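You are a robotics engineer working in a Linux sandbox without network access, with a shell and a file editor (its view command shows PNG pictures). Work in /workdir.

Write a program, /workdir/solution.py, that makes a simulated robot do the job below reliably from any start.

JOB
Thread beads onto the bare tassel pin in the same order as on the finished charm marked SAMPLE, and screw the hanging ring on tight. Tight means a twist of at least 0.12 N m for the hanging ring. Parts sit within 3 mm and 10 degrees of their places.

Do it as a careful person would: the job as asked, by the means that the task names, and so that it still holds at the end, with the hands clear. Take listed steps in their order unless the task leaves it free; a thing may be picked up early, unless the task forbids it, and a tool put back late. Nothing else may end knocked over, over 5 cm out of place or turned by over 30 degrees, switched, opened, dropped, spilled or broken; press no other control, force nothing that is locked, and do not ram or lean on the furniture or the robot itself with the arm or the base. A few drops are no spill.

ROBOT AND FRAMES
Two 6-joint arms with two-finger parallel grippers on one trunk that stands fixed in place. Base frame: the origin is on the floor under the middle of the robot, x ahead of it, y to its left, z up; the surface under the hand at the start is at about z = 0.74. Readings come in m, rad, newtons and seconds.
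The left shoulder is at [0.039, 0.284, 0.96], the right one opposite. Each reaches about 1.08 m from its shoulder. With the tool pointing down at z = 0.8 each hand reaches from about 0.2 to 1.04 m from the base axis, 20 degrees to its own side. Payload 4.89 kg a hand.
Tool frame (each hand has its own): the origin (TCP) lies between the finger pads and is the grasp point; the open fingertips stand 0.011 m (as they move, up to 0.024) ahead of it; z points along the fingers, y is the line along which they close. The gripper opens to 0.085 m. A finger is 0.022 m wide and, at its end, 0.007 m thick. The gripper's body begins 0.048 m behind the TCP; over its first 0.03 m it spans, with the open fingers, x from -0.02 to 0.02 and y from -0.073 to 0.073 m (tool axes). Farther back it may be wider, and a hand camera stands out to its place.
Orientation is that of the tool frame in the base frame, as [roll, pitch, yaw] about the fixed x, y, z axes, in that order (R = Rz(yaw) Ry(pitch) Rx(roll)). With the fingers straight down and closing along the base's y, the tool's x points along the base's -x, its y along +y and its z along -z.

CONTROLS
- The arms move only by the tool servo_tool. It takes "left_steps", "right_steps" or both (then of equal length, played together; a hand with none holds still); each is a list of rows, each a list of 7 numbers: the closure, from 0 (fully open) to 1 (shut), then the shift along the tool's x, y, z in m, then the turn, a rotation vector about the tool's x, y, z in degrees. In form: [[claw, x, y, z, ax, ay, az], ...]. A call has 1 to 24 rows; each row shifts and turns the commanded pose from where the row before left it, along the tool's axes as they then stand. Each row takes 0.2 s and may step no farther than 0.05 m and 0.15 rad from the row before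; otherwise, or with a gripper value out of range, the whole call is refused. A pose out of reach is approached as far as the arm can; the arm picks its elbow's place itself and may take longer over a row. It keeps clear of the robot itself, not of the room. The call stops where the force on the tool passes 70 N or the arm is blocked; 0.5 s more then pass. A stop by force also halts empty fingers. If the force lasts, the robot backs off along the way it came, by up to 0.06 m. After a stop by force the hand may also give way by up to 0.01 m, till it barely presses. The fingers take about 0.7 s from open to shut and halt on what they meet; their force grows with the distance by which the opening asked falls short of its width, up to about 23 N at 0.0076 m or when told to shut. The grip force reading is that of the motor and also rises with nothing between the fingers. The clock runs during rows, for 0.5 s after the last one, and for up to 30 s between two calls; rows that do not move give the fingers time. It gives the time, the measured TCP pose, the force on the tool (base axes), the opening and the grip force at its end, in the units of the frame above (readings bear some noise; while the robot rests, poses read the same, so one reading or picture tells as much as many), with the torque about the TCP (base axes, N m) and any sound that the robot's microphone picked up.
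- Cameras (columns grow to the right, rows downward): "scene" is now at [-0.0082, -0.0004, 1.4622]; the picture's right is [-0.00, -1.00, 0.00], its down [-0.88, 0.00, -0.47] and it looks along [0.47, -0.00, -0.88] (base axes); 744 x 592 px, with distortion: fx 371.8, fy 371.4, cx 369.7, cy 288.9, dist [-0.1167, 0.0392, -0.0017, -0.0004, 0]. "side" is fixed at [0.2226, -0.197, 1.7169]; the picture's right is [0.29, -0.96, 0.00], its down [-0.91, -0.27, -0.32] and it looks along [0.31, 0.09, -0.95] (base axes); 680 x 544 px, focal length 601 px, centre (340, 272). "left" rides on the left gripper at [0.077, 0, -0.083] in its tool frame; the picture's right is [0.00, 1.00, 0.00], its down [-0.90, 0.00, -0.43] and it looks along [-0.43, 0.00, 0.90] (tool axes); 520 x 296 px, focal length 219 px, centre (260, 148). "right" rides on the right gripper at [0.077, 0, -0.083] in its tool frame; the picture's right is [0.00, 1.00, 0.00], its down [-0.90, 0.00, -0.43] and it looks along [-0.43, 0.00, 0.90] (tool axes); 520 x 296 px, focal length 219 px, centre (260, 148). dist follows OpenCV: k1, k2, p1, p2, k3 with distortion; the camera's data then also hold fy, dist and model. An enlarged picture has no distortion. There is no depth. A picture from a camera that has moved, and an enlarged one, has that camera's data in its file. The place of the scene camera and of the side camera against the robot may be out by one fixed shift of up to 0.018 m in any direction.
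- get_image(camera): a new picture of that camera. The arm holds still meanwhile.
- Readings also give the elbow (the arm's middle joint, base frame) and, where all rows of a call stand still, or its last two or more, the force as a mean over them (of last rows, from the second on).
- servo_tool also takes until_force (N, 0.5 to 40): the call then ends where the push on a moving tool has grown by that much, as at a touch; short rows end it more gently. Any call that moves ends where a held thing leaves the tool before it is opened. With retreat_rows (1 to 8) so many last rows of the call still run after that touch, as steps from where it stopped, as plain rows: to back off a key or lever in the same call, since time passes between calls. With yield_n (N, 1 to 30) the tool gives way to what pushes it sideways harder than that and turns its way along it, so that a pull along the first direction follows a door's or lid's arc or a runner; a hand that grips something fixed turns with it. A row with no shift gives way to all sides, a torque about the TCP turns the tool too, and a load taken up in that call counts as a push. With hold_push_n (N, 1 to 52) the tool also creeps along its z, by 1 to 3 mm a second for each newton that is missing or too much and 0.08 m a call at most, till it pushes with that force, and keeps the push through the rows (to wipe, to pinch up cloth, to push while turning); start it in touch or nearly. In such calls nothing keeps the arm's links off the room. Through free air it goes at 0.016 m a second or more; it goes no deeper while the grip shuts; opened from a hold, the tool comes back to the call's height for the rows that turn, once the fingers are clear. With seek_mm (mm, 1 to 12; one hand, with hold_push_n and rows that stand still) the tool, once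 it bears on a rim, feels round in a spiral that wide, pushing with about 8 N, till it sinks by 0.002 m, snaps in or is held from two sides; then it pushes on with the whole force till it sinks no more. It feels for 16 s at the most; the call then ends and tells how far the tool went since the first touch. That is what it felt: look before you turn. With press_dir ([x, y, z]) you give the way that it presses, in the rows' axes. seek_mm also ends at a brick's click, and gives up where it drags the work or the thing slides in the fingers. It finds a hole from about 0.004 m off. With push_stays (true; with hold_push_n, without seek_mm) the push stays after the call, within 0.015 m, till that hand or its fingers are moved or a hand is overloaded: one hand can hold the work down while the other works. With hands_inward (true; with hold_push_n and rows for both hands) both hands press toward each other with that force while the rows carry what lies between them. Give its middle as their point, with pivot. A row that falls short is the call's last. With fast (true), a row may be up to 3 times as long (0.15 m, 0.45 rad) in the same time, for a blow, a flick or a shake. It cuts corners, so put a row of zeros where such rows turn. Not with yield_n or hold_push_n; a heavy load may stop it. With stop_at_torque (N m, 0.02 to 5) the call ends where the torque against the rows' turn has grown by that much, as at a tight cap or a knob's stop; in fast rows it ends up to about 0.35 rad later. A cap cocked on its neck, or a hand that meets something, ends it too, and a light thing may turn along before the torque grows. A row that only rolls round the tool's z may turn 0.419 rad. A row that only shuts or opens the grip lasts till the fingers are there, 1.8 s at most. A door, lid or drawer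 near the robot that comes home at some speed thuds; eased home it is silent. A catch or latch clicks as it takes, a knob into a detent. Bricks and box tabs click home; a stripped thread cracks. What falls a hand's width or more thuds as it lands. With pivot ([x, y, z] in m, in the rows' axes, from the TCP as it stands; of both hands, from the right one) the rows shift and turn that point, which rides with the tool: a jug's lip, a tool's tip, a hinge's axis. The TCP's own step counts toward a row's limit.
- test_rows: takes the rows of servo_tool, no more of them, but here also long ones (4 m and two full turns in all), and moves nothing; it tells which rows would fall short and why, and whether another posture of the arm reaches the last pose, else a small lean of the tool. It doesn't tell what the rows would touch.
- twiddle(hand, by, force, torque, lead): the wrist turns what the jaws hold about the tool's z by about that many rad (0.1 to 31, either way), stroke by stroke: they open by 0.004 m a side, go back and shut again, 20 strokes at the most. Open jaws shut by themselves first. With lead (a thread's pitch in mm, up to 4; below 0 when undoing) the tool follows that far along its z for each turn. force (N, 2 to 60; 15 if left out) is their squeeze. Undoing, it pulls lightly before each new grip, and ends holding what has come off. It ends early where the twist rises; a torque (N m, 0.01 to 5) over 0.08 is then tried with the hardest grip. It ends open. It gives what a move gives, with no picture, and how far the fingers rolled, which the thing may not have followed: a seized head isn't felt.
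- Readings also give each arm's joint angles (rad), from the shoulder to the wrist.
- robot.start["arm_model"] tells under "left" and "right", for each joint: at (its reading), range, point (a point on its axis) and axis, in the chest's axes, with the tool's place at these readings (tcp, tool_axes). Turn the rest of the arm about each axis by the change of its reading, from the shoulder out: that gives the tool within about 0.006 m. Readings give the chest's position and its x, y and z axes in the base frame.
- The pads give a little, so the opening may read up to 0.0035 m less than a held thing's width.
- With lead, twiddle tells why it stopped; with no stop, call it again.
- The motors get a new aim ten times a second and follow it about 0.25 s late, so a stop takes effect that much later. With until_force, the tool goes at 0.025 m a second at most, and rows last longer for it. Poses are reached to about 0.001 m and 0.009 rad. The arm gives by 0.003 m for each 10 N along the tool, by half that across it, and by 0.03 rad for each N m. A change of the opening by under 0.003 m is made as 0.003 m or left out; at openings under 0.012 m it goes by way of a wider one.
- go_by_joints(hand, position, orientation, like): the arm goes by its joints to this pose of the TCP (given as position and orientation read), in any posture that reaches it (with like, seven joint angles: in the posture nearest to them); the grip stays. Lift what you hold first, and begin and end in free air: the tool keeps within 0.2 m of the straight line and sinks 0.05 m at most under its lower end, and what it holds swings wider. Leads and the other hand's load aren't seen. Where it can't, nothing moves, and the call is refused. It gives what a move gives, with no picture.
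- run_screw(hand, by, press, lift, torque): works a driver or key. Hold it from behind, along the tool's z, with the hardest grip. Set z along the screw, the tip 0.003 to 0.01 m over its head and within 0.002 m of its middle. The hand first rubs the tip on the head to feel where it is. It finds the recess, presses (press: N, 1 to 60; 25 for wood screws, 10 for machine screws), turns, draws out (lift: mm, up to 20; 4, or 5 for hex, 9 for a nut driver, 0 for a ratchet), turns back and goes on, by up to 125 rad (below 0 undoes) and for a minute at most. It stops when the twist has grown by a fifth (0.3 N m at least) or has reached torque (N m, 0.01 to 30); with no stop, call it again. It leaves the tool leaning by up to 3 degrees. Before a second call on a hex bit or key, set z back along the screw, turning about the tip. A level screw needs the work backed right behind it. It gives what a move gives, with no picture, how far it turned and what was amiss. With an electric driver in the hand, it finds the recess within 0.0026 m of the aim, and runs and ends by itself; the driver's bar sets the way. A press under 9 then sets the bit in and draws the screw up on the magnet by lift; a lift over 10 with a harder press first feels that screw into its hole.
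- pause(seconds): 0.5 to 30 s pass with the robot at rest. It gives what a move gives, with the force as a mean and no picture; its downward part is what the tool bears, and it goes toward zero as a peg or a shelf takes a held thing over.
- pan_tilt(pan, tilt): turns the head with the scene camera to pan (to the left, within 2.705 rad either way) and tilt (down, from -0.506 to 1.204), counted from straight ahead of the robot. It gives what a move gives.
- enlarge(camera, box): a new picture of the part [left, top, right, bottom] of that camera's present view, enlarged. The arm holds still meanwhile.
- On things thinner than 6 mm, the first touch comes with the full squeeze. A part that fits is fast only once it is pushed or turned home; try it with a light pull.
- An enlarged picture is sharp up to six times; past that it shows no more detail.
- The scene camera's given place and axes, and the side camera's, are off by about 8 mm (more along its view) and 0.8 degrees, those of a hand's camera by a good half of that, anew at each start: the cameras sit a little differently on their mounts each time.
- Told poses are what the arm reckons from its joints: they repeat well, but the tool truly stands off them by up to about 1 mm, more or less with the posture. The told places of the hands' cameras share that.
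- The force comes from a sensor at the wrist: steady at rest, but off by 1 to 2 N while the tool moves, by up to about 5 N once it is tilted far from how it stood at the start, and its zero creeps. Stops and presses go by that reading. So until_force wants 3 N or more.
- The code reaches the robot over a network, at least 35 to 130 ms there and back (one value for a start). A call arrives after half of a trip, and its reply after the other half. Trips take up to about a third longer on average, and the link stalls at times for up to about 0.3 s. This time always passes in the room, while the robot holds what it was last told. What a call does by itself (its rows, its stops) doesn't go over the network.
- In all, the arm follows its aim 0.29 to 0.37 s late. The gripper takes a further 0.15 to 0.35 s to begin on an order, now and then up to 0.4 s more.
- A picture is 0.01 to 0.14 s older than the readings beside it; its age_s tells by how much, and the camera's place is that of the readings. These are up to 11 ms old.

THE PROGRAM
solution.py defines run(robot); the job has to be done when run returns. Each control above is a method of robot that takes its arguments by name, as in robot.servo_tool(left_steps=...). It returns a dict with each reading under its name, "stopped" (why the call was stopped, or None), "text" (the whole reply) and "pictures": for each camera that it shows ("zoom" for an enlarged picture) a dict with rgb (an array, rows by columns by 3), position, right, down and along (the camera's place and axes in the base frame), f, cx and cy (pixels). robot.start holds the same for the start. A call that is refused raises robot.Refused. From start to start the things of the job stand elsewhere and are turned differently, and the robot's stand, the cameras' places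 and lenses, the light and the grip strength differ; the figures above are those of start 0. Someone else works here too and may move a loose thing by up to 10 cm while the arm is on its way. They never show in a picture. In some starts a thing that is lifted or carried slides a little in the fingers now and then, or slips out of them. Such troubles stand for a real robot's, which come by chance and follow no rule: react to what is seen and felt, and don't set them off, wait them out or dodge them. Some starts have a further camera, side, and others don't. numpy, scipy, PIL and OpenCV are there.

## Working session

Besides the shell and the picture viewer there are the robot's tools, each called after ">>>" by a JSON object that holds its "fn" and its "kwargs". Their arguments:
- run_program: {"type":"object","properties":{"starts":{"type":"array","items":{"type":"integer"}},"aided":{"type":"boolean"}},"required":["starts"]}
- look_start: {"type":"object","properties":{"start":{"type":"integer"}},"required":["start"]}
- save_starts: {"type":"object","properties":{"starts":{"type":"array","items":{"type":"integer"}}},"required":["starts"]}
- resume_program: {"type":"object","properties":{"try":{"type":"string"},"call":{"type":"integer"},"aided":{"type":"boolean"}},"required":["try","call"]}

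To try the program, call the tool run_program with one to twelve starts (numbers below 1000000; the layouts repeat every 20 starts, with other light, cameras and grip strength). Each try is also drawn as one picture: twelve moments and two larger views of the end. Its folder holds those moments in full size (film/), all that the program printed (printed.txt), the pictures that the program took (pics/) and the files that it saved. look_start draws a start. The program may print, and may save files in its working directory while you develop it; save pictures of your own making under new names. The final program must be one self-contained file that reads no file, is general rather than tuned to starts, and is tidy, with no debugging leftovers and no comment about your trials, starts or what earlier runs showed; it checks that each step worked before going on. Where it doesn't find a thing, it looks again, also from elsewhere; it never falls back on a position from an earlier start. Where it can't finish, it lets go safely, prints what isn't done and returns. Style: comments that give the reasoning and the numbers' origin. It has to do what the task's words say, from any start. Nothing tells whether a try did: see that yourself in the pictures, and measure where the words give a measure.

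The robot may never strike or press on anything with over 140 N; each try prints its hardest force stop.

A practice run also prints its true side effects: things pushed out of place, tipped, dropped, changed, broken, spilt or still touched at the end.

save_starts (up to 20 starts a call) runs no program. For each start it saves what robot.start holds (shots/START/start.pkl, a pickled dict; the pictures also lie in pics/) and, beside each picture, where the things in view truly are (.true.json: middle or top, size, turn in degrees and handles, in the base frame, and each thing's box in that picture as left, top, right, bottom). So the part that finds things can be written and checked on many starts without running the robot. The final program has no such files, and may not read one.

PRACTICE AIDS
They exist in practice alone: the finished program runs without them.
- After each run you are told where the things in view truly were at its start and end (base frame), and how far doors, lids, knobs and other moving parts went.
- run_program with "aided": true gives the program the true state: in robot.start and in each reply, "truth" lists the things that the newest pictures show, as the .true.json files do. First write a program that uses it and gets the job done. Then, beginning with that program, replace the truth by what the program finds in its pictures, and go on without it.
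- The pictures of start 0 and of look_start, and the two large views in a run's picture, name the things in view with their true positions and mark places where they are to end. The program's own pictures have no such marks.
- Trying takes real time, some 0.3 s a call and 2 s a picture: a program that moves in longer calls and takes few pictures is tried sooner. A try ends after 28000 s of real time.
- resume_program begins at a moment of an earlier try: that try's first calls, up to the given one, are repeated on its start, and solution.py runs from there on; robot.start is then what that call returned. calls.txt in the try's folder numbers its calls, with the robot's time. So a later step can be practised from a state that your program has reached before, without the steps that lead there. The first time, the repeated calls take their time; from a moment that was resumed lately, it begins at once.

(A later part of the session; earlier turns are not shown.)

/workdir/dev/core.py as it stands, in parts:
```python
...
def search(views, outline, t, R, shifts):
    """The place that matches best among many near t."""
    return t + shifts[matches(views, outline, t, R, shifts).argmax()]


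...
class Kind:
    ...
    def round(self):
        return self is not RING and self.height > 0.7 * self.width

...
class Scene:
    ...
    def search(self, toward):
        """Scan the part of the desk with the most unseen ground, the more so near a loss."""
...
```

```bash
cd /workdir/runs; ls -d 019* 020* | tr '\n' ' '; sed -n '/== grip hanging/,$p' 020_start104/trace.txt 2>/dev/null | head -30 | cut -c1-200; for s in 123 124 127 122; do echo "=== $s"; sed -n '/DRILL drop/,$p' 029_start$s/trace.txt | grep -v "identify\|NO ROUTE" | cut -c1-180 | head -70; done
```

```text
019_start12 019_start18 019_start2 019_start3 019_start7 019_start8 020_start104 020_start105 020_start106 020_start109 020_start110 020_start111 020_start113 020_start114 020_start115 020_start116 020_start117 020_start119 [265 t=308] == grip hanging ring left lean 0 way 1.0 open 12.0 [0.0, 0.0, 19.6] [-0.3, 0.5, 2.0, 0.0, 0.0, -1.2]
[265 t=308] fingers 27.0 27.1 z 811.1 F [0.2 0.  0. ] Tz 0.02
[269 t=316] fingers 0 14.7 z 765.3 F [-0.4 -0.2 -0.4] Tz 0.01
[270 t=316] held hanging ring [-0.7, 0.2, 19.4] moved [-0.3, 0.6, 0.0] turned [0.1 5.1 0.9] 0.68
[270 t=316]    inspect True tilt 5/0 err [0.0, 0.3, 0.0]
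[274 t=321] tip [688.4, -60.2, 977.0] moved [0.1, -1.6] 0.49 0
[277 t=322] held hanging ring [-0.7, 0.0, 19.3] moved [-0.0, -0.2, -0.1] turned [ 0.2 -4.6 -2.1] 0.72
[277 t=322]    inspect True tilt 5/5 err [-0.5, -0.0, 0.2]
[280 t=324] held hanging ring [-0.7, 0.0, 19.2] moved [-0.0, 0.0, -0.1] turned [-0.  -0.4 -0.5] 0.66
[280 t=324]    inspect True tilt 0/0 err [-0.7, -0.1, 0.1]
[281 t=327] STOP stopped in row 15 (left hand): the force on the tool changed by as much as was asked; the commanded pose now l
[281 t=327] entered 3.5 F [-0.4  0.2  0.5]
[281 t=327] entered 3.5 F [-0.4  0.2  0.5]
[282 t=328] fingers 27.0 27.6 z 998.7 F [-0.2  0.3  0.1] Tz 0.0
[284 t=331] fingers 33.0 32.4 z 1037.4 F [-0.1  0.1 -0.2] Tz 0.0
[287 t=334]    twist False z 1060.3 F [-0.3  0.7 -0.1] Tz -0.01 [0.974, 1.008]
[289 t=339] fingers 0 3.9 z 1014.2 F [-0.3  0.1  0.2] Tz 0.0
[290 t=345]    twist False z 1013.8 F [-0.6  0.6  0.1] Tz 0.03 [0.973, 1.008]
[291 t=347] fingers 33.0 32.9 z 1013.8 F [-0.2  0.6  0.3] Tz 0.01
[292 t=352]    twist False z 1013.3 F [-0.2  0.3 -0.3] Tz -0.01 [0.973, 1.008]
[293 t=354] fingers 0 3.9 z 1013.4 F [-0.4  0.6 -0.4] Tz 0.0
[294 t=362]    twist False z 1013.3 F [-0.4  0.8 -0.5] Tz 0.02 [0.973, 1.008]
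[295 t=364] fingers 33.0 32.9 z 1014.4 F [-0.3  0.5 -0.3] Tz -0.01
[296 t=370]    twist False z 1013.7 F [-0.4  0.2 -0.4] Tz 0.01 [0.973, 1.007]
[297 t=371] fingers 0 3.9 z 1013.7 F [-0.2  0.3 -0.4] Tz 0.01
[298 t=377]    twist False z 1013.5 F [-0.8  0.4  0.1] Tz 0.01 [0.972, 1.007]
[299 t=378] fingers 33.0 32.9 z 1013.8 F [-0.4  0.3  0.1] Tz 0.0
[300 t=384]    twist False z 1014.2 F [-0.4  0.4 -0.1] Tz 0.0 [0.972, 1.007]
[301 t=385] fingers 0 3.9 z 1014.1 F [-0.3  0.6  0. ] Tz 0.01
[302 t=390]    twist False z 1013.6 F [-1.4  0.   0.2] Tz 0.02 [0.972, 1.007]
=== 123
[87 t=83] DRILL drop [967.6, 233.6, 938.4]
[88 t=84] SOUND heard: thud
[88 t=84] fingers 27.0 27.7 z 938.5 F [0.8 0.  0.3] Tz -0.01
[88 t=84] DRILL han [tilt 0 lean 0 gap 15] OK off [0.0, 0.0] z -0.5 tilt 1
[93 t=91] fingers 22.0 21.7 z 1084.0 F [ 0.6 -0.2  0.1] Tz -0.01
[98 t=98] == grip hanging ring left lean 7 way 0.99 open 7.0 [-2.8, 0.3, 19.6] [-0.1, 1.3, 0.4, 0.1, -0.1, 0.5]
[98 t=98] fingers 22.0 21.7 z 818.5 F [ 0.2 -0.1  0.7] Tz -0.01
[102 t=109] fingers 0 14.8 z 773.6 F [ 0.5 -0.2  0.6] Tz 0.0
[103 t=109] held hanging ring [-2.5, 0.1, 19.5] moved [0.8, 0.3, -0.1] turned [ 0.5 -1.1  1.1] 0.69
[103 t=109]    inspect True tilt 77/103 err [1.2, 2.1, -0.0]
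[104 t=111] PIN NOT SIGHTED
[104 t=111] PIN NOT SIGHTED
[104 t=111] PIN NOT SIGHTED
[104 t=111] PIN NOT SIGHTED
[104 t=111] TROUBLE in put_on Trouble('the hanging ring could not be put over the tip as it was held')
[105 t=112] fingers 0 14.8 z 818.7 F [ 0.4 -0.2 -0.3] Tz -0.02
[116 t=136] STOP stopped in row 15 (left hand): the force on the tool changed by as much as was asked; the commanded pose now l
[117 t=137] fingers 22.0 21.7 z 767.4 F [0.  0.8 0.4] Tz 0.02
[118 t=139] set down [723.8, 174.4, 812.3]
[119 t=140] fingers 33.0 32.7 z 812.4 F [-0.2  0.6 -0.3] Tz -0.02
[124 t=148] == grip hanging ring left lean 40 way 0.77 open 12.0 [-1.6, -0.0, 24.6] [-0.4, 0.8, 1.7, 0.4, 0.6, -1.0]
[124 t=148] fingers 33.0 32.7 z 795.0 F [-0.2 -2.8 -1. ] Tz 0.19
[129 t=158] fingers 0 18.2 z 766.1 F [-2.1 -2.6  4.6] Tz 0.2
[130 t=158] held hanging ring [-0.5, -0.6, 23.2] moved [1.5, -0.3, -1.3] turned [1.7 0.6 0.7] 0.68
[130 t=158]    inspect True tilt 76/104 err [0.3, -0.7, 1.2]
[134 t=166] tip [813.5, 303.6, 977.0] moved [1.5, 0.4] 0.83 0
[137 t=169] held hanging ring [0.1, -0.6, 22.9] moved [0.6, -0.0, -0.3] turned [-0.4  0.9  1. ] 0.71
[137 t=169]    inspect True tilt 1/1 err [0.1, 1.1, 1.8]
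[138 t=173] STOP stopped in row 14 (left hand): the force on the tool changed by as much as was asked; the commanded pose now l
[138 t=173] entered 0.9 F [ 2.  -2.  -0.5]
[139 t=174] PIN NOT SIGHTED
[139 t=174] PIN NOT SIGHTED
[139 t=174] PIN NOT SIGHTED
[139 t=174] TROUBLE in put_on Trouble('the hanging ring could not be put over the tip as it was held')
[140 t=175] fingers 0 18.2 z 1020.2 F [ 1.7 -1.6 -2.8] Tz 0.11
[140 t=175] entered -27.7 F [ 1.7 -1.6 -2.8]
[143 t=178] STOP stopped in row 4 (left hand): the held thing left the tool; the commanded pose is now the measured one
[143 t=178] TROUBLE in follow Trouble('the left arm was stopped: stopped in row 4 (left hand): the held thing left the tool; the commanded pose is now the measured one')
[143 t=178] fingers 0 0.0 z 1023.2 F [ 1.7 -1.6 -1.3] Tz 0.12
[144 t=180] fingers 33.0 32.7 z 1022.7 F [ 1.5 -1.7 -1.6] Tz 0.13
[495 t=619] TROUBLE in reach_for Hopeless('no hanging ring was found on the desk')
=== 124
[71 t=70] DRILL drop [596.9, -273.7, 965.9]
[72 t=72] SOUND heard: thud
[72 t=72] fingers 27.0 27.3 z 965.7 F [0.4 0.2 0.8] Tz 0.0
[72 t=72] DRILL han [tilt 0 lean 0 gap 15] OK off [0.0, 1.0] z 0.5 tilt 0
[78 t=78] fingers 33.0 33.5 z 1078.5 F [0.5 0.  0.3] Tz -0.04
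[82 t=82] == grip hanging ring right lean 40 way 1.0 open 12.0 [-1.6, 0.0, 25.2] [0.2, 0.7, 2.4, 0.6, -0.3, 0.4]
[82 t=82] fingers 33.0 33.3 z 817.7 F [-1.4  0.6 -1.9] Tz -0.01
[87 t=93] fingers 0 18.7 z 771.2 F [-1.8 -0.2 -0.4] Tz 0.04
[88 t=93] held hanging ring [-10.8, -0.6, 30.9] moved [-8.2, -1.0, 6.9] turned [-11.7  20.6   8.5] 0.48
[88 t=93]    inspect True tilt 82/103 err [6.5, -3.5, 4.0]
[91 t=99] STOP stopped in row 11 (right hand): the held thing left the tool; the commanded pose is now the measured one
[91 t=99] TROUBLE in follow Trouble('the right arm was stopped: stopped in row 11 (right hand): the held thing left the tool; the commanded pose is now the measured one')
[91 t=99] fingers 0 0.0 z 912.0 F [-1.5  0.4 -2.3] Tz -0.08
[92 t=100] fingers 33.0 32.8 z 911.9 F [-1.3  0.5 -2.1] Tz -0.1
[97 t=108] fingers 28.0 28.1 z 1078.2 F [-0.8 -0.5 -1.1] Tz -0.03
[102 t=117] TROUBLE in reach_for Trouble('the hanging ring was not seen where it had been')
[106 t=125] fingers 28.0 28.1 z 1079.0 F [ 0.5 -0.2  0.4] Tz -0.03
[110 t=133] TROUBLE in reach_for Trouble('the hanging ring was not seen where it had been')
[114 t=140] fingers 28.0 28.1 z 1077.9 F [ 0.9 -0.6  0.1] Tz -0.05
[118 t=148] == grip hanging ring right lean 47 way 0.69 open 7.0 [-0.6, -0.7, 24.2] [0.1, 1.0, 1.1, -0.7, 0.4, 0.4]
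[118 t=148] fingers 28.0 28.1 z 797.5 F [0.5 1.1 0.8] Tz 0.13
[123 t=160] fingers 0 14.8 z 764.7 F [0.7 1.4 2.6] Tz 0.12
[124 t=160] held hanging ring [-0.4, 0.5, 22.9] moved [-0.2, 0.9, -0.2] turned [ 36.6 -13.1  26.2] 0.61
[124 t=160]    inspect True tilt 83/96 err [-0.8, 0.6, 0.3]
[129 t=169] tip [688.5, -60.9, 977.0] moved [0.5, -0.6] 0.81 0
[132 t=170] held hanging ring [-0.5, -0.0, 22.8] moved [-0.1, -0.5, -0.1] turned [ 0.8  0.8 -1.4] 0.73
[132 t=170]    inspect True tilt 2/3 err [0.8, -0.4, -0.5]
[133 t=175] STOP stopped in row 16 (right hand): the force on the tool changed by as much as was asked; the commanded pose now 
[133 t=175] entered 3.9 F [0.2 0.8 0.8]
[133 t=175] entered 3.9 F [0.2 0.8 0.8]
[133 t=175] entered 3.9 F [0.2 0.8 0.8]
[134 t=177] fingers 28.0 27.6 z 993.0 F [0.2 1.2 0.3] Tz 0.12
=== 127
[65 t=61] DRILL drop [711.0, -341.9, 1016.3]
[66 t=62] SOUND heard: thud
[66 t=62] fingers 27.0 27.0 z 1016.3 F [ 0.5  0.8 -0.1] Tz -0.04
[66 t=62] DRILL han [tilt 0 lean 0 gap 15] OK off [0.0, 0.0] z 0.5 tilt 1
[72 t=64] fingers 27.0 27.0 z 1081.0 F [-0.3 -0.5 -0.1] Tz 0.0
[77 t=79] == grip hanging ring right lean 10 way 0.98 open 12.0 [-2.7, 0.0, 19.7] [-0.2, 0.6, 1.8, -0.2, -0.1, 2.7]
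[77 t=79] fingers 27.0 27.0 z 811.0 F [-0.2 -0.2  0.6] Tz -0.01
[81 t=90] fingers 0 14.8 z 767.9 F [ 0.  -0.3  0.4] Tz -0.01
[82 t=90] held hanging ring [-2.8, 0.3, 20.1] moved [0.2, 0.6, -0.0] turned [-14.   -3.2   4.1] 0.56
[82 t=90]    inspect True tilt 79/104 err [1.6, -0.2, 0.3]
[83 t=92] PIN NOT SIGHTED
[83 t=92] PIN NOT SIGHTED
[83 t=92] PIN NOT SIGHTED
[83 t=92] PIN NOT SIGHTED
[83 t=92] TROUBLE in put_on Trouble('the hanging ring could not be put over the tip as it was held')
[84 t=93] fingers 0 14.8 z 811.0 F [-0.8 -0.4  0.2] Tz -0.02
[89 t=107] STOP stopped in row 14 (right hand): the force on the tool changed by as much as was asked; the commanded pose now 
[90 t=109] fingers 27.0 27.0 z 767.5 F [-0.4 -0.4  0.6] Tz 0.0
[91 t=110] set down [572.4, -51.7, 812.2]
[92 t=112] fingers 33.0 32.7 z 812.3 F [-0.5 -0.5  0.3] Tz -0.02
[97 t=120] == grip hanging ring right lean 50 way 0.64 open 12.0 [1.0, -0.0, 24.9] [0.2, 0.8, 2.3, 0.8, 0.4, -0.4]
[97 t=120] fingers 33.0 32.7 z 800.9 F [0.3 0.8 0.2] Tz 0.0
[102 t=131] fingers 0 18.2 z 763.0 F [ 0.2  0.6 -0.3] Tz 0.0
[103 t=131] held hanging ring [-0.8, 0.3, 23.4] moved [0.2, -0.2, -0.2] turned [ 0.4 -1.6 -0.4] 0.37
[103 t=131]    inspect False tilt 75/104 err [-2.9, -2.3, -0.4]
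[104 t=133] fingers 33.0 33.1 z 763.8 F [ 0.3  0.8 -0.4] Tz -0.01
[105 t=135] TROUBLE in pick_up Trouble('the fingers got no proper hold of the hanging ring')
[105 t=135] fingers 33.0 33.1 z 794.4 F [ 1.   0.9 -0.6] Tz 0.03
[110 t=142] == grip hanging ring right lean 20 way 0.94 open 12.0 [2.5, 0.0, 21.7] [0.3, 0.6, 2.1, 0.3, 0.2, 2.7]
[110 t=142] fingers 33.0 33.1 z 810.3 F [ 0.4  0.3 -0.3] Tz 0.03
[115 t=153] fingers 0 18.2 z 766.0 F [-0.4  0.2  0.1] Tz 0.01
[116 t=153] held hanging ring [3.3, -0.3, 19.8] moved [0.2, -0.3, 0.1] turned [-0.5 -0.8 -0.8] 0.7
[116 t=153]    inspect True tilt 76/104 err [0.3, 1.8, -0.2]
[121 t=164] tip [692.1, -56.9, 977.0] moved [3.4, 3.1] 0.66 0
[124 t=165] held hanging ring [3.4, -0.4, 19.8] moved [0.1, -0.1, 0.0] turned [-2.1  0.6 -0.5] 0.69
[124 t=165]    inspect True tilt 1/1 err [0.4, 0.1, -3.0]
[125 t=169] STOP stopped in row 14 (right hand): the force on the tool changed by as much as was asked; the commanded pose now 
[125 t=169] entered 2.2 F [0.6 1.1 1.1]
[125 t=169] entered 2.2 F [0.6 1.1 1.1]
[125 t=169] entered 2.2 F [0.6 1.1 1.1]
[126 t=171] SOUND heard: thud
[126 t=171] fingers 33.0 33.1 z 985.9 F [ 0.9  0.6 -0.3] Tz -0.04
=== 122
[64 t=61] DRILL drop [670.0, -194.3, 916.6]
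[65 t=63] SOUND heard: thud
[65 t=63] fingers 27.0 26.8 z 916.6 F [-0.1 -0.6  0.3] Tz 0.03
[65 t=63] DRILL han [tilt 0 lean 0 gap 15] OK off [0.0, 0.0] z 0.5 tilt 1
[70 t=69] fingers 33.0 32.8 z 1077.6 F [-0.3 -1.4  0.2] Tz 0.04
[74 t=71] == grip hanging ring right lean 40 way 1.0 open 12.0 [-1.6, -0.0, 24.7] [-0.1, 0.8, 1.6, -0.4, 0.6, -2.3]
[74 t=71] fingers 33.0 32.8 z 818.5 F [1.5 1.3 0.6] Tz 0.18
[79 t=82] fingers 0 18.8 z 771.4 F [ 1.2 -0.4  3.8] Tz 0.21
[80 t=82] held hanging ring [2.2, 0.5, 19.9] moved [5.0, 0.8, -4.1] turned [-0.3  4.8  0.5] 0.48
[80 t=82]    inspect True tilt 82/103 err [3.2, -9.5, 1.1]
[81 t=85] PIN NOT SIGHTED
[81 t=85] PIN NOT SIGHTED
[81 t=85] PIN NOT SIGHTED
[81 t=85] PIN NOT SIGHTED
[81 t=85] TROUBLE in put_on Trouble('the hanging ring could not be put over the tip as it was held')
[82 t=86] fingers 0 18.8 z 817.0 F [0.5 1.4 0.1] Tz 0.08
[88 t=103] STOP stopped in row 14 (right hand): the force on the tool changed by as much as was asked; the commanded pose now 
[89 t=104] fingers 33.0 33.6 z 765.6 F [ 0.2 -0.4  0.7] Tz 0.12
[90 t=106] set down [496.3, -70.7, 810.6]
[90 t=106] fingers 33.0 33.6 z 810.6 F [-0.3 -0.6 -0.2] Tz 0.1
[94 t=107] == grip hanging ring right lean 40 way 0.77 open 12.0 [-1.6, -0.0, 25.2] [0.6, 0.7, 2.3, 0.6, -0.3, 0.4]
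[94 t=107] fingers 33.0 33.6 z 801.4 F [ 0.6 -0.2 -0.1] Tz 0.1
[99 t=118] fingers 0 18.0 z 765.5 F [ 0.2 -0.9  2.6] Tz 0.14
[100 t=118] held hanging ring [-2.4, 0.4, 24.3] moved [-0.0, 0.2, 0.0] turned [ 0.9  1.  -0.1] 0.56
[100 t=118]    inspect True tilt 78/101 err [-2.0, 0.2, 0.2]
[105 t=129] tip [638.2, -59.0, 977.0] moved [0.3, 1.0] 0.87 0
[108 t=130] held hanging ring [-0.8, 0.1, 23.4] moved [1.6, -0.4, -0.8] turned [ 1.   2.7 -0.9] 0.56
[108 t=130]    inspect True tilt 3/2 err [-1.4, -0.9, 3.8]
[111 t=132] held hanging ring [-1.4, -0.1, 23.8] moved [-0.6, -0.2, 0.4] turned [ 1.3 -0.6 -1.3] 0.57
[111 t=132]    inspect True tilt 1/3 err [-0.4, -0.5, 3.0]
[112 t=136] STOP stopped in row 11 (right hand): the force on the tool changed by as much as was asked; the commanded pose now 
[112 t=136] entered -3.2 F [0.6 0.9 0.5]
[116 t=141] tip [637.4, -58.9, 977.0] moved [-0.7, 0.1] 0.65 0
[119 t=142] held hanging ring [-7.5, 0.0, 29.0] moved [-4.1, 0.1, 2.4] turned [ 26.2   0.1 -15.9] 0.61
[119 t=142]    inspect True tilt 0/1 err [-0.3, 2.2, -6.2]
[122 t=144] held hanging ring [-6.2, -0.3, 28.2] moved [1.3, -0.3, -0.8] turned [ 0.8  2.9 -0.9] 0.59
[122 t=144]    inspect True tilt 3/1 err [-1.1, 1.7, -4.6]
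[125 t=146] held hanging ring [-7.6, 0.2, 29.1] moved [-1.4, 0.5, 0.9] turned [-0.  -3.   0.3] 0.55
[125 t=146]    inspect True tilt 3/2 err [-0.1, 2.7, -6.2]
[128 t=148] held hanging ring [-5.9, -0.4, 28.1] moved [1.7, -0.5, -1.0] turned [ 0.6  3.9 -1. ] 0.6
[128 t=148]    inspect True tilt 4/1 err [-0.8, 1.8, -4.4]
[128 t=148] NOT LINED UP
[132 t=160] tip [639.0, -59.9, 977.0] moved [1.5, -1.1] 0.62 0
[135 t=161] held hanging ring [-5.5, -0.4, 27.8] moved [0.4, -0.0, -0.3] turned [ 0.9 -0.4 -0.1] 0.57
[135 t=161]    inspect True tilt 1/3 err [1.1, 0.1, -3.3]
[136 t=166] entered 6.8 F [-0.1 -0.9  1.1]
[136 t=166] entered 6.8 F [-0.1 -0.9  1.1]
[136 t=166] entered 6.8 F [-0.1 -0.9  1.1]
[137 t=167] fingers 33.0 32.8 z 996.4 F [ 0.1 -0.6  0.2] Tz 0.18
```

```bash
cd /workdir; sed -n 278,284p runs/020_start104/calls.txt | cut -c1-200; cat > solution.py <<'E'
import numpy as np
from scipy.spatial.transform import Rotation
def run(robot):
    def rep(tag):
        for _ in range(2):
            r=robot.pause(seconds=1.0)
            print(tag, np.round(r['left_position'],4), r['left_contact_force'], r['left_torque'], r['left_finger_gap'])
        r=robot.get_image(camera='scene')
        print('   ', [(t['name'][:8], t['centre'], t.get('tilt')) for t in r['truth'] if t['name'][:4] in ('hang','tass','gree')])
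    def mv(z,spin=0,n=3):
        return robot.servo_tool(left_steps=[[1,0,0,-z/n,0,0,spin/n]]*n)
    rep('seated')
    mv(.003); rep('+3')
    mv(.003); rep('+6')
    mv(-.006); rep('back')
    mv(0,-30,5); rep('unscrewed 30')
    mv(.003); rep('+3')
    mv(.005); rep('+8')
    mv(.01); rep('+18')
E
```

```text
278 322.6 s test_rows
279 323.5 s servo_tool
280 323.6 s enlarge
281 327.2 s servo_tool
282 328.5 s servo_tool
283 329.8 s servo_tool
284 331.1 s servo_tool
```

>>> {"fn": "resume_program", "kwargs": {"try": "020_start104", "call": 281, "aided": true}}

```text
start 104: the program ran to its end; ended at 363 s after 31 calls; force stops 0; side effects: charm ring is still touched; picture: runs/030_start104/film.png
truly, at the start (base frame, m): gold spacer bead middle [0.64, -0.245, 0.75], turned 11.0 degrees; red barrel bead middle [0.525, -0.399, 0.749], turned -15.0 degrees; long amber bead middle [0.625, 0.024, 0.755], turned -156.0 degrees; black disc bead middle [0.698, -0.16, 0.748], turned 92.0 degrees; rose quartz bead middle [0.765, -0.162, 0.75], turned -173.0 degrees; white disc bead middle [0.497, -0.273, 0.748], turned -87.0 degrees; green jade bead middle [0.487, -0.008, 0.747], turned -179.0 degrees; gold spacer bead middle [0.742, -0.039, 0.744], turned -9.0 degrees; hanging ring middle [0.538, 0.113, 0.757], turned 65.0 degrees; finished charm middle [0.748, 0.11, 0.885], turned -90.0 degrees; rubber band tin middle [0.723, 0.34, 0.761], turned -93.0 degrees; paper clip box middle [0.628, 0.34, 0.76], turned -86.0 degrees; purple amethyst bead middle [0.598, -0.317, 0.756], turned 92.0 degrees; staple box middle [0.533, 0.34, 0.759], turned -95.0 degrees; mini stapler middle [0.628, 0.47, 0.763], turned -96.0 degrees; memo block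 middle [0.723, 0.475, 0.762], turned -88.0 degrees
truly, at the end (base frame, m): gold spacer bead middle [0.688, -0.06, 0.856], turned 12.0 degrees; red barrel bead middle [0.689, -0.06, 0.87], turned 116.0 degrees; long amber bead middle [0.688, -0.06, 0.894], turned -174.0 degrees; black disc bead middle [0.688, -0.06, 0.913], turned 102.0 degrees; rose quartz bead middle [0.688, -0.06, 0.927], turned -155.0 degrees; white disc bead middle [0.688, -0.06, 0.942], turned 178.0 degrees; green jade bead middle [0.689, -0.06, 0.953], turned -146.0 degrees; gold spacer bead middle [0.688, -0.059, 0.965], turned -10.0 degrees; hanging ring middle [0.688, -0.06, 1.009], turned 23.0 degrees; tassel pin middle [0.688, -0.06, 0.871], turned -88.0 degrees; finished charm middle [0.748, 0.11, 0.885], turned -90.0 degrees; bead board middle [0.598, -0.256, 0.743], turned -88.0 degrees; blue barrel bead middle [0.534, -0.256, 0.755], turned 92.0 degrees; purple amethyst bead middle [0.598, -0.317, 0.756], turned 92.0 degrees
seated [ 0.6878 -0.06    0.9988] [-0.5, 0.2, 0.0] [-0.01, -0.05, 0.0] 0.0147
seated [ 0.6878 -0.06    0.9988] [-0.3, 0.3, 0.1] [-0.03, -0.02, 0.0] 0.0147
    [('green ja', [0.689, -0.06, 0.954], 0), ('hanging ', [0.689, -0.06, 0.991], 0), ('tassel p', [0.689, -0.06, 0.871], 0)]
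+3 [ 0.6879 -0.0602  1.0017] [-0.3, 0.1, -1.8] [0.0, -0.04, 0.0] 0.0147
+3 [ 0.6879 -0.0602  1.0017] [-0.3, 0.2, -1.7] [-0.02, -0.04, 0.0] 0.0147
    [('green ja', [0.689, -0.06, 0.956], 0), ('hanging ', [0.689, -0.06, 0.994], 0), ('tassel p', [0.689, -0.06, 0.874], 0)]
+6 [ 0.6879 -0.0601  1.0044] [-0.1, 0.1, -1.4] [0.0, -0.01, 0.0] 0.0147
+6 [ 0.6879 -0.0601  1.0044] [-0.2, 0.1, -1.6] [-0.01, -0.02, 0.0] 0.0147
    [('green ja', [0.689, -0.06, 0.959], 0), ('hanging ', [0.689, -0.06, 0.996], 0), ('tassel p', [0.689, -0.06, 0.876], 0)]
back [ 0.6878 -0.0598  0.9988] [-0.6, 0.1, 0.9] [-0.02, -0.05, 0.01] 0.0147
back [ 0.6878 -0.0598  0.9988] [-0.5, 0.2, 0.9] [-0.03, -0.05, 0.01] 0.0147
    [('green ja', [0.689, -0.06, 0.954], 0), ('hanging ', [0.689, -0.06, 0.991], 0), ('tassel p', [0.688, -0.06, 0.871], 0)]
unscrewed 30 [ 0.6877 -0.0599  0.9987] [-0.6, 0.0, -0.8] [0.02, -0.08, -0.07] 0.0147
unscrewed 30 [ 0.6878 -0.0599  0.9987] [-0.4, 0.0, -1.1] [0.01, -0.05, -0.06] 0.0147
    [('green ja', [0.689, -0.06, 0.954], 0), ('hanging ', [0.688, -0.06, 0.991], 0), ('tassel p', [0.688, -0.06, 0.871], 0)]
+3 [ 0.6878 -0.0601  1.0018] [0.1, -0.2, -1.4] [0.04, 0.01, 0.0] 0.0147
+3 [ 0.6878 -0.06    1.0018] [0.2, -0.3, -1.3] [0.06, 0.02, 0.0] 0.0147
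    [('green ja', [0.689, -0.06, 0.953], 0), ('hanging ', [0.688, -0.06, 0.994], 0), ('tassel p', [0.688, -0.06, 0.871], 0)]
+8 [ 0.6878 -0.0601  1.0068] [-0.3, -0.1, -0.7] [0.03, -0.06, -0.01] 0.0147
+8 [ 0.6878 -0.0601  1.0068] [-0.3, 0.2, -0.6] [-0.02, -0.05, -0.01] 0.0147
    [('green ja', [0.689, -0.06, 0.953], 0), ('hanging ', [0.688, -0.06, 0.999], 0), ('tassel p', [0.688, -0.06, 0.871], 0)]
+18 [ 0.6876 -0.0604  1.0167] [-0.2, 0.2, -0.5] [-0.02, -0.06, 0.0] 0.0147
+18 [ 0.6876 -0.0604  1.0167] [-0.4, 0.1, -0.2] [-0.01, -0.06, 0.0] 0.0147
    [('green ja', [0.689, -0.06, 0.953], 0), ('hanging ', [0.688, -0.06, 1.009], 0), ('tassel p', [0.688, -0.06, 0.871], 0)]
```

```bash
cd /workdir/runs; for r in 020_start105 020_start110 020_start115 025_start142 022_start142; do echo "== $r"; grep -h "held\|inspect\|left the tool\|entered" $r/trace.txt | awk '/held .* moved/{h=$0; next} /inspect/{print h " | " $0; next} {print}' | python3 -c "
import sys,re
last=None
for l in sys.stdin:
    m=re.search(r'held (\w+).* moved (\[.*?\]) turned (\[.*?\]) ([\d.]+).*err (\[.*?\])',l)
    if m:
        mv=eval(m[2]); er=eval(m[5])
        if max(map(abs,mv))>1.0 or max(map(abs,er))>1.6: print(l[:12],m[1],'moved',mv,'turned',m[3],m[4],'err',er)
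    elif 'left the tool' in l and 'STOP' in l: print(l[:60].strip(),'SLIP')
"; done; echo; grep -h -A12 "== grip hanging" 019_*/trace.txt 020_*/trace.txt | grep entered | awk '{print $4}' | uniq | tr '\n' ' '
```

```text
== 020_start105
[228 t=288] STOP stopped in row 6 (left hand): the held thin SLIP
== 020_start110
[72 t=73] he red moved [0.6, 0.1, -0.2] turned [0.1 0.6 0.2] 0.89 err [-2.4, 0.0, 0.4]
[120 t=135]  long moved [-0.1, -0.0, -3.9] turned [-0.2 -0.   0.1] 0.91 err [-0.4, -0.6, 0.2]
[214 t=264] STOP stopped in row 4 (right hand): the held thi SLIP
== 020_start115
[51 t=42] STOP stopped in row 11 (right hand): the held thin SLIP
[76 t=65] he gold moved [-0.0, -0.0, -2.6] turned [0.1 0.1 0.1] 0.96 err [-0.7, -0.7, -0.4]
[95 t=92] he red moved [-2.4, 0.3, 0.4] turned [0.1 1.4 0. ] 0.86 err [-0.0, 0.0, -0.2]
== 025_start142
[59 t=50] STOP stopped in row 9 (right hand): the held thing SLIP
[239 t=267] STOP stopped in row 9 (left hand): the held thin SLIP
[410 t=558]  rose moved [1.6, 0.0, -0.9] turned [0.4 0.6 0.6] 0.66 err [-3.4, 0.8, 1.1]
[413 t=563] STOP stopped in row 15 (right hand): the held th SLIP
== 022_start142
[153 t=179] STOP stopped in row 6 (left hand): the held thin SLIP
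[206 t=235] STOP stopped in row 9 (left hand): the held thin SLIP

3.4 3.3 3.6 -0.4 4.0 3.5 3.2 3.5 3.7 3.5 3.1 2.7 4.4 3.0 3.5 3.6 
```

```bash
cd /workdir/runs; grep -l "entered -0.4" 019_*/trace.txt 020_*/trace.txt | while read f; do echo $f; sed -n '/== grip hanging/,$p' $f | head -24 | cut -c1-180; done
```

```text
019_start3/trace.txt
[264 t=304] == grip hanging ring left lean 0 way 1.0 open 12.0 [0.0, 0.0, 19.6] [-0.2, 1.2, 0.7, 0.0, 0.0, -0.2]
[264 t=304] fingers 27.0 27.3 z 811.6 F [-0.3  0.1 -0.1] Tz -0.01
[268 t=311] fingers 0 14.8 z 766.6 F [-0.3  0.1 -0.2] Tz 0.0
[269 t=311] held hanging ring [0.2, -0.0, 20.7] moved [-0.1, -0.4, 0.0] turned [0.2 1.3 0. ] 0.68
[269 t=311]    inspect True tilt 1/0 err [-0.6, -0.3, 0.1]
[273 t=316] tip [812.3, 302.9, 977.0] moved [0.4, 0.0] 0.56 0
[276 t=317] held hanging ring [0.2, -0.1, 20.4] moved [-0.0, -0.1, -0.3] turned [-0.3 -0.5 -1.2] 0.67
[276 t=317]    inspect True tilt 1/1 err [-0.7, -0.4, -0.5]
[277 t=321] STOP stopped in row 13 (left hand): the force on the tool changed by as much as was asked; the commanded pose now l
[277 t=321] entered -0.4 F [-0.6 -0.2  0.3]
[281 t=324] tip [811.1, 303.2, 977.0] moved [-1.1, 0.3] 0.49 0
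[284 t=325] held hanging ring [-0.1, -0.0, 20.9] moved [0.0, 0.1, 0.2] turned [ 0.3 -0.   0.4] 0.59
[284 t=325]    inspect True tilt 0/1 err [-0.2, 0.5, -0.7]
[285 t=329] STOP stopped in row 15 (left hand): the force on the tool changed by as much as was asked; the commanded pose now l
[285 t=329] entered 3.8 F [-0.1  0.2  0.6]
[285 t=329] entered 3.8 F [-0.1  0.2  0.6]
[286 t=330] fingers 27.0 27.5 z 1000.1 F [-0.6  0.  -0.3] Tz 0.0
[288 t=333] fingers 33.0 33.6 z 1038.9 F [-0.5  0.  -0.8] Tz -0.03
[293 t=344] fingers 0 4.1 z 1014.3 F [-0.6  0.2 -0.5] Tz -0.01
[294 t=348]    twist False z 1014.1 F [-0.6 -0.4 -0.3] Tz 0.02 [0.973, 1.008]
[295 t=350] fingers 33.0 32.8 z 1014.1 F [-0.6 -0.6 -0.3] Tz 0.0
[296 t=355]    twist False z 1014.7 F [-0.7  0.1 -0.3] Tz -0.01 [0.973, 1.008]
[297 t=357] fingers 0 4.1 z 1014.7 F [-0.1 -0.3 -0.4] Tz 0.01
[298 t=362]    twist False z 1014.1 F [ 0.   0.  -0.7] Tz 0.01 [0.973, 1.008]
```

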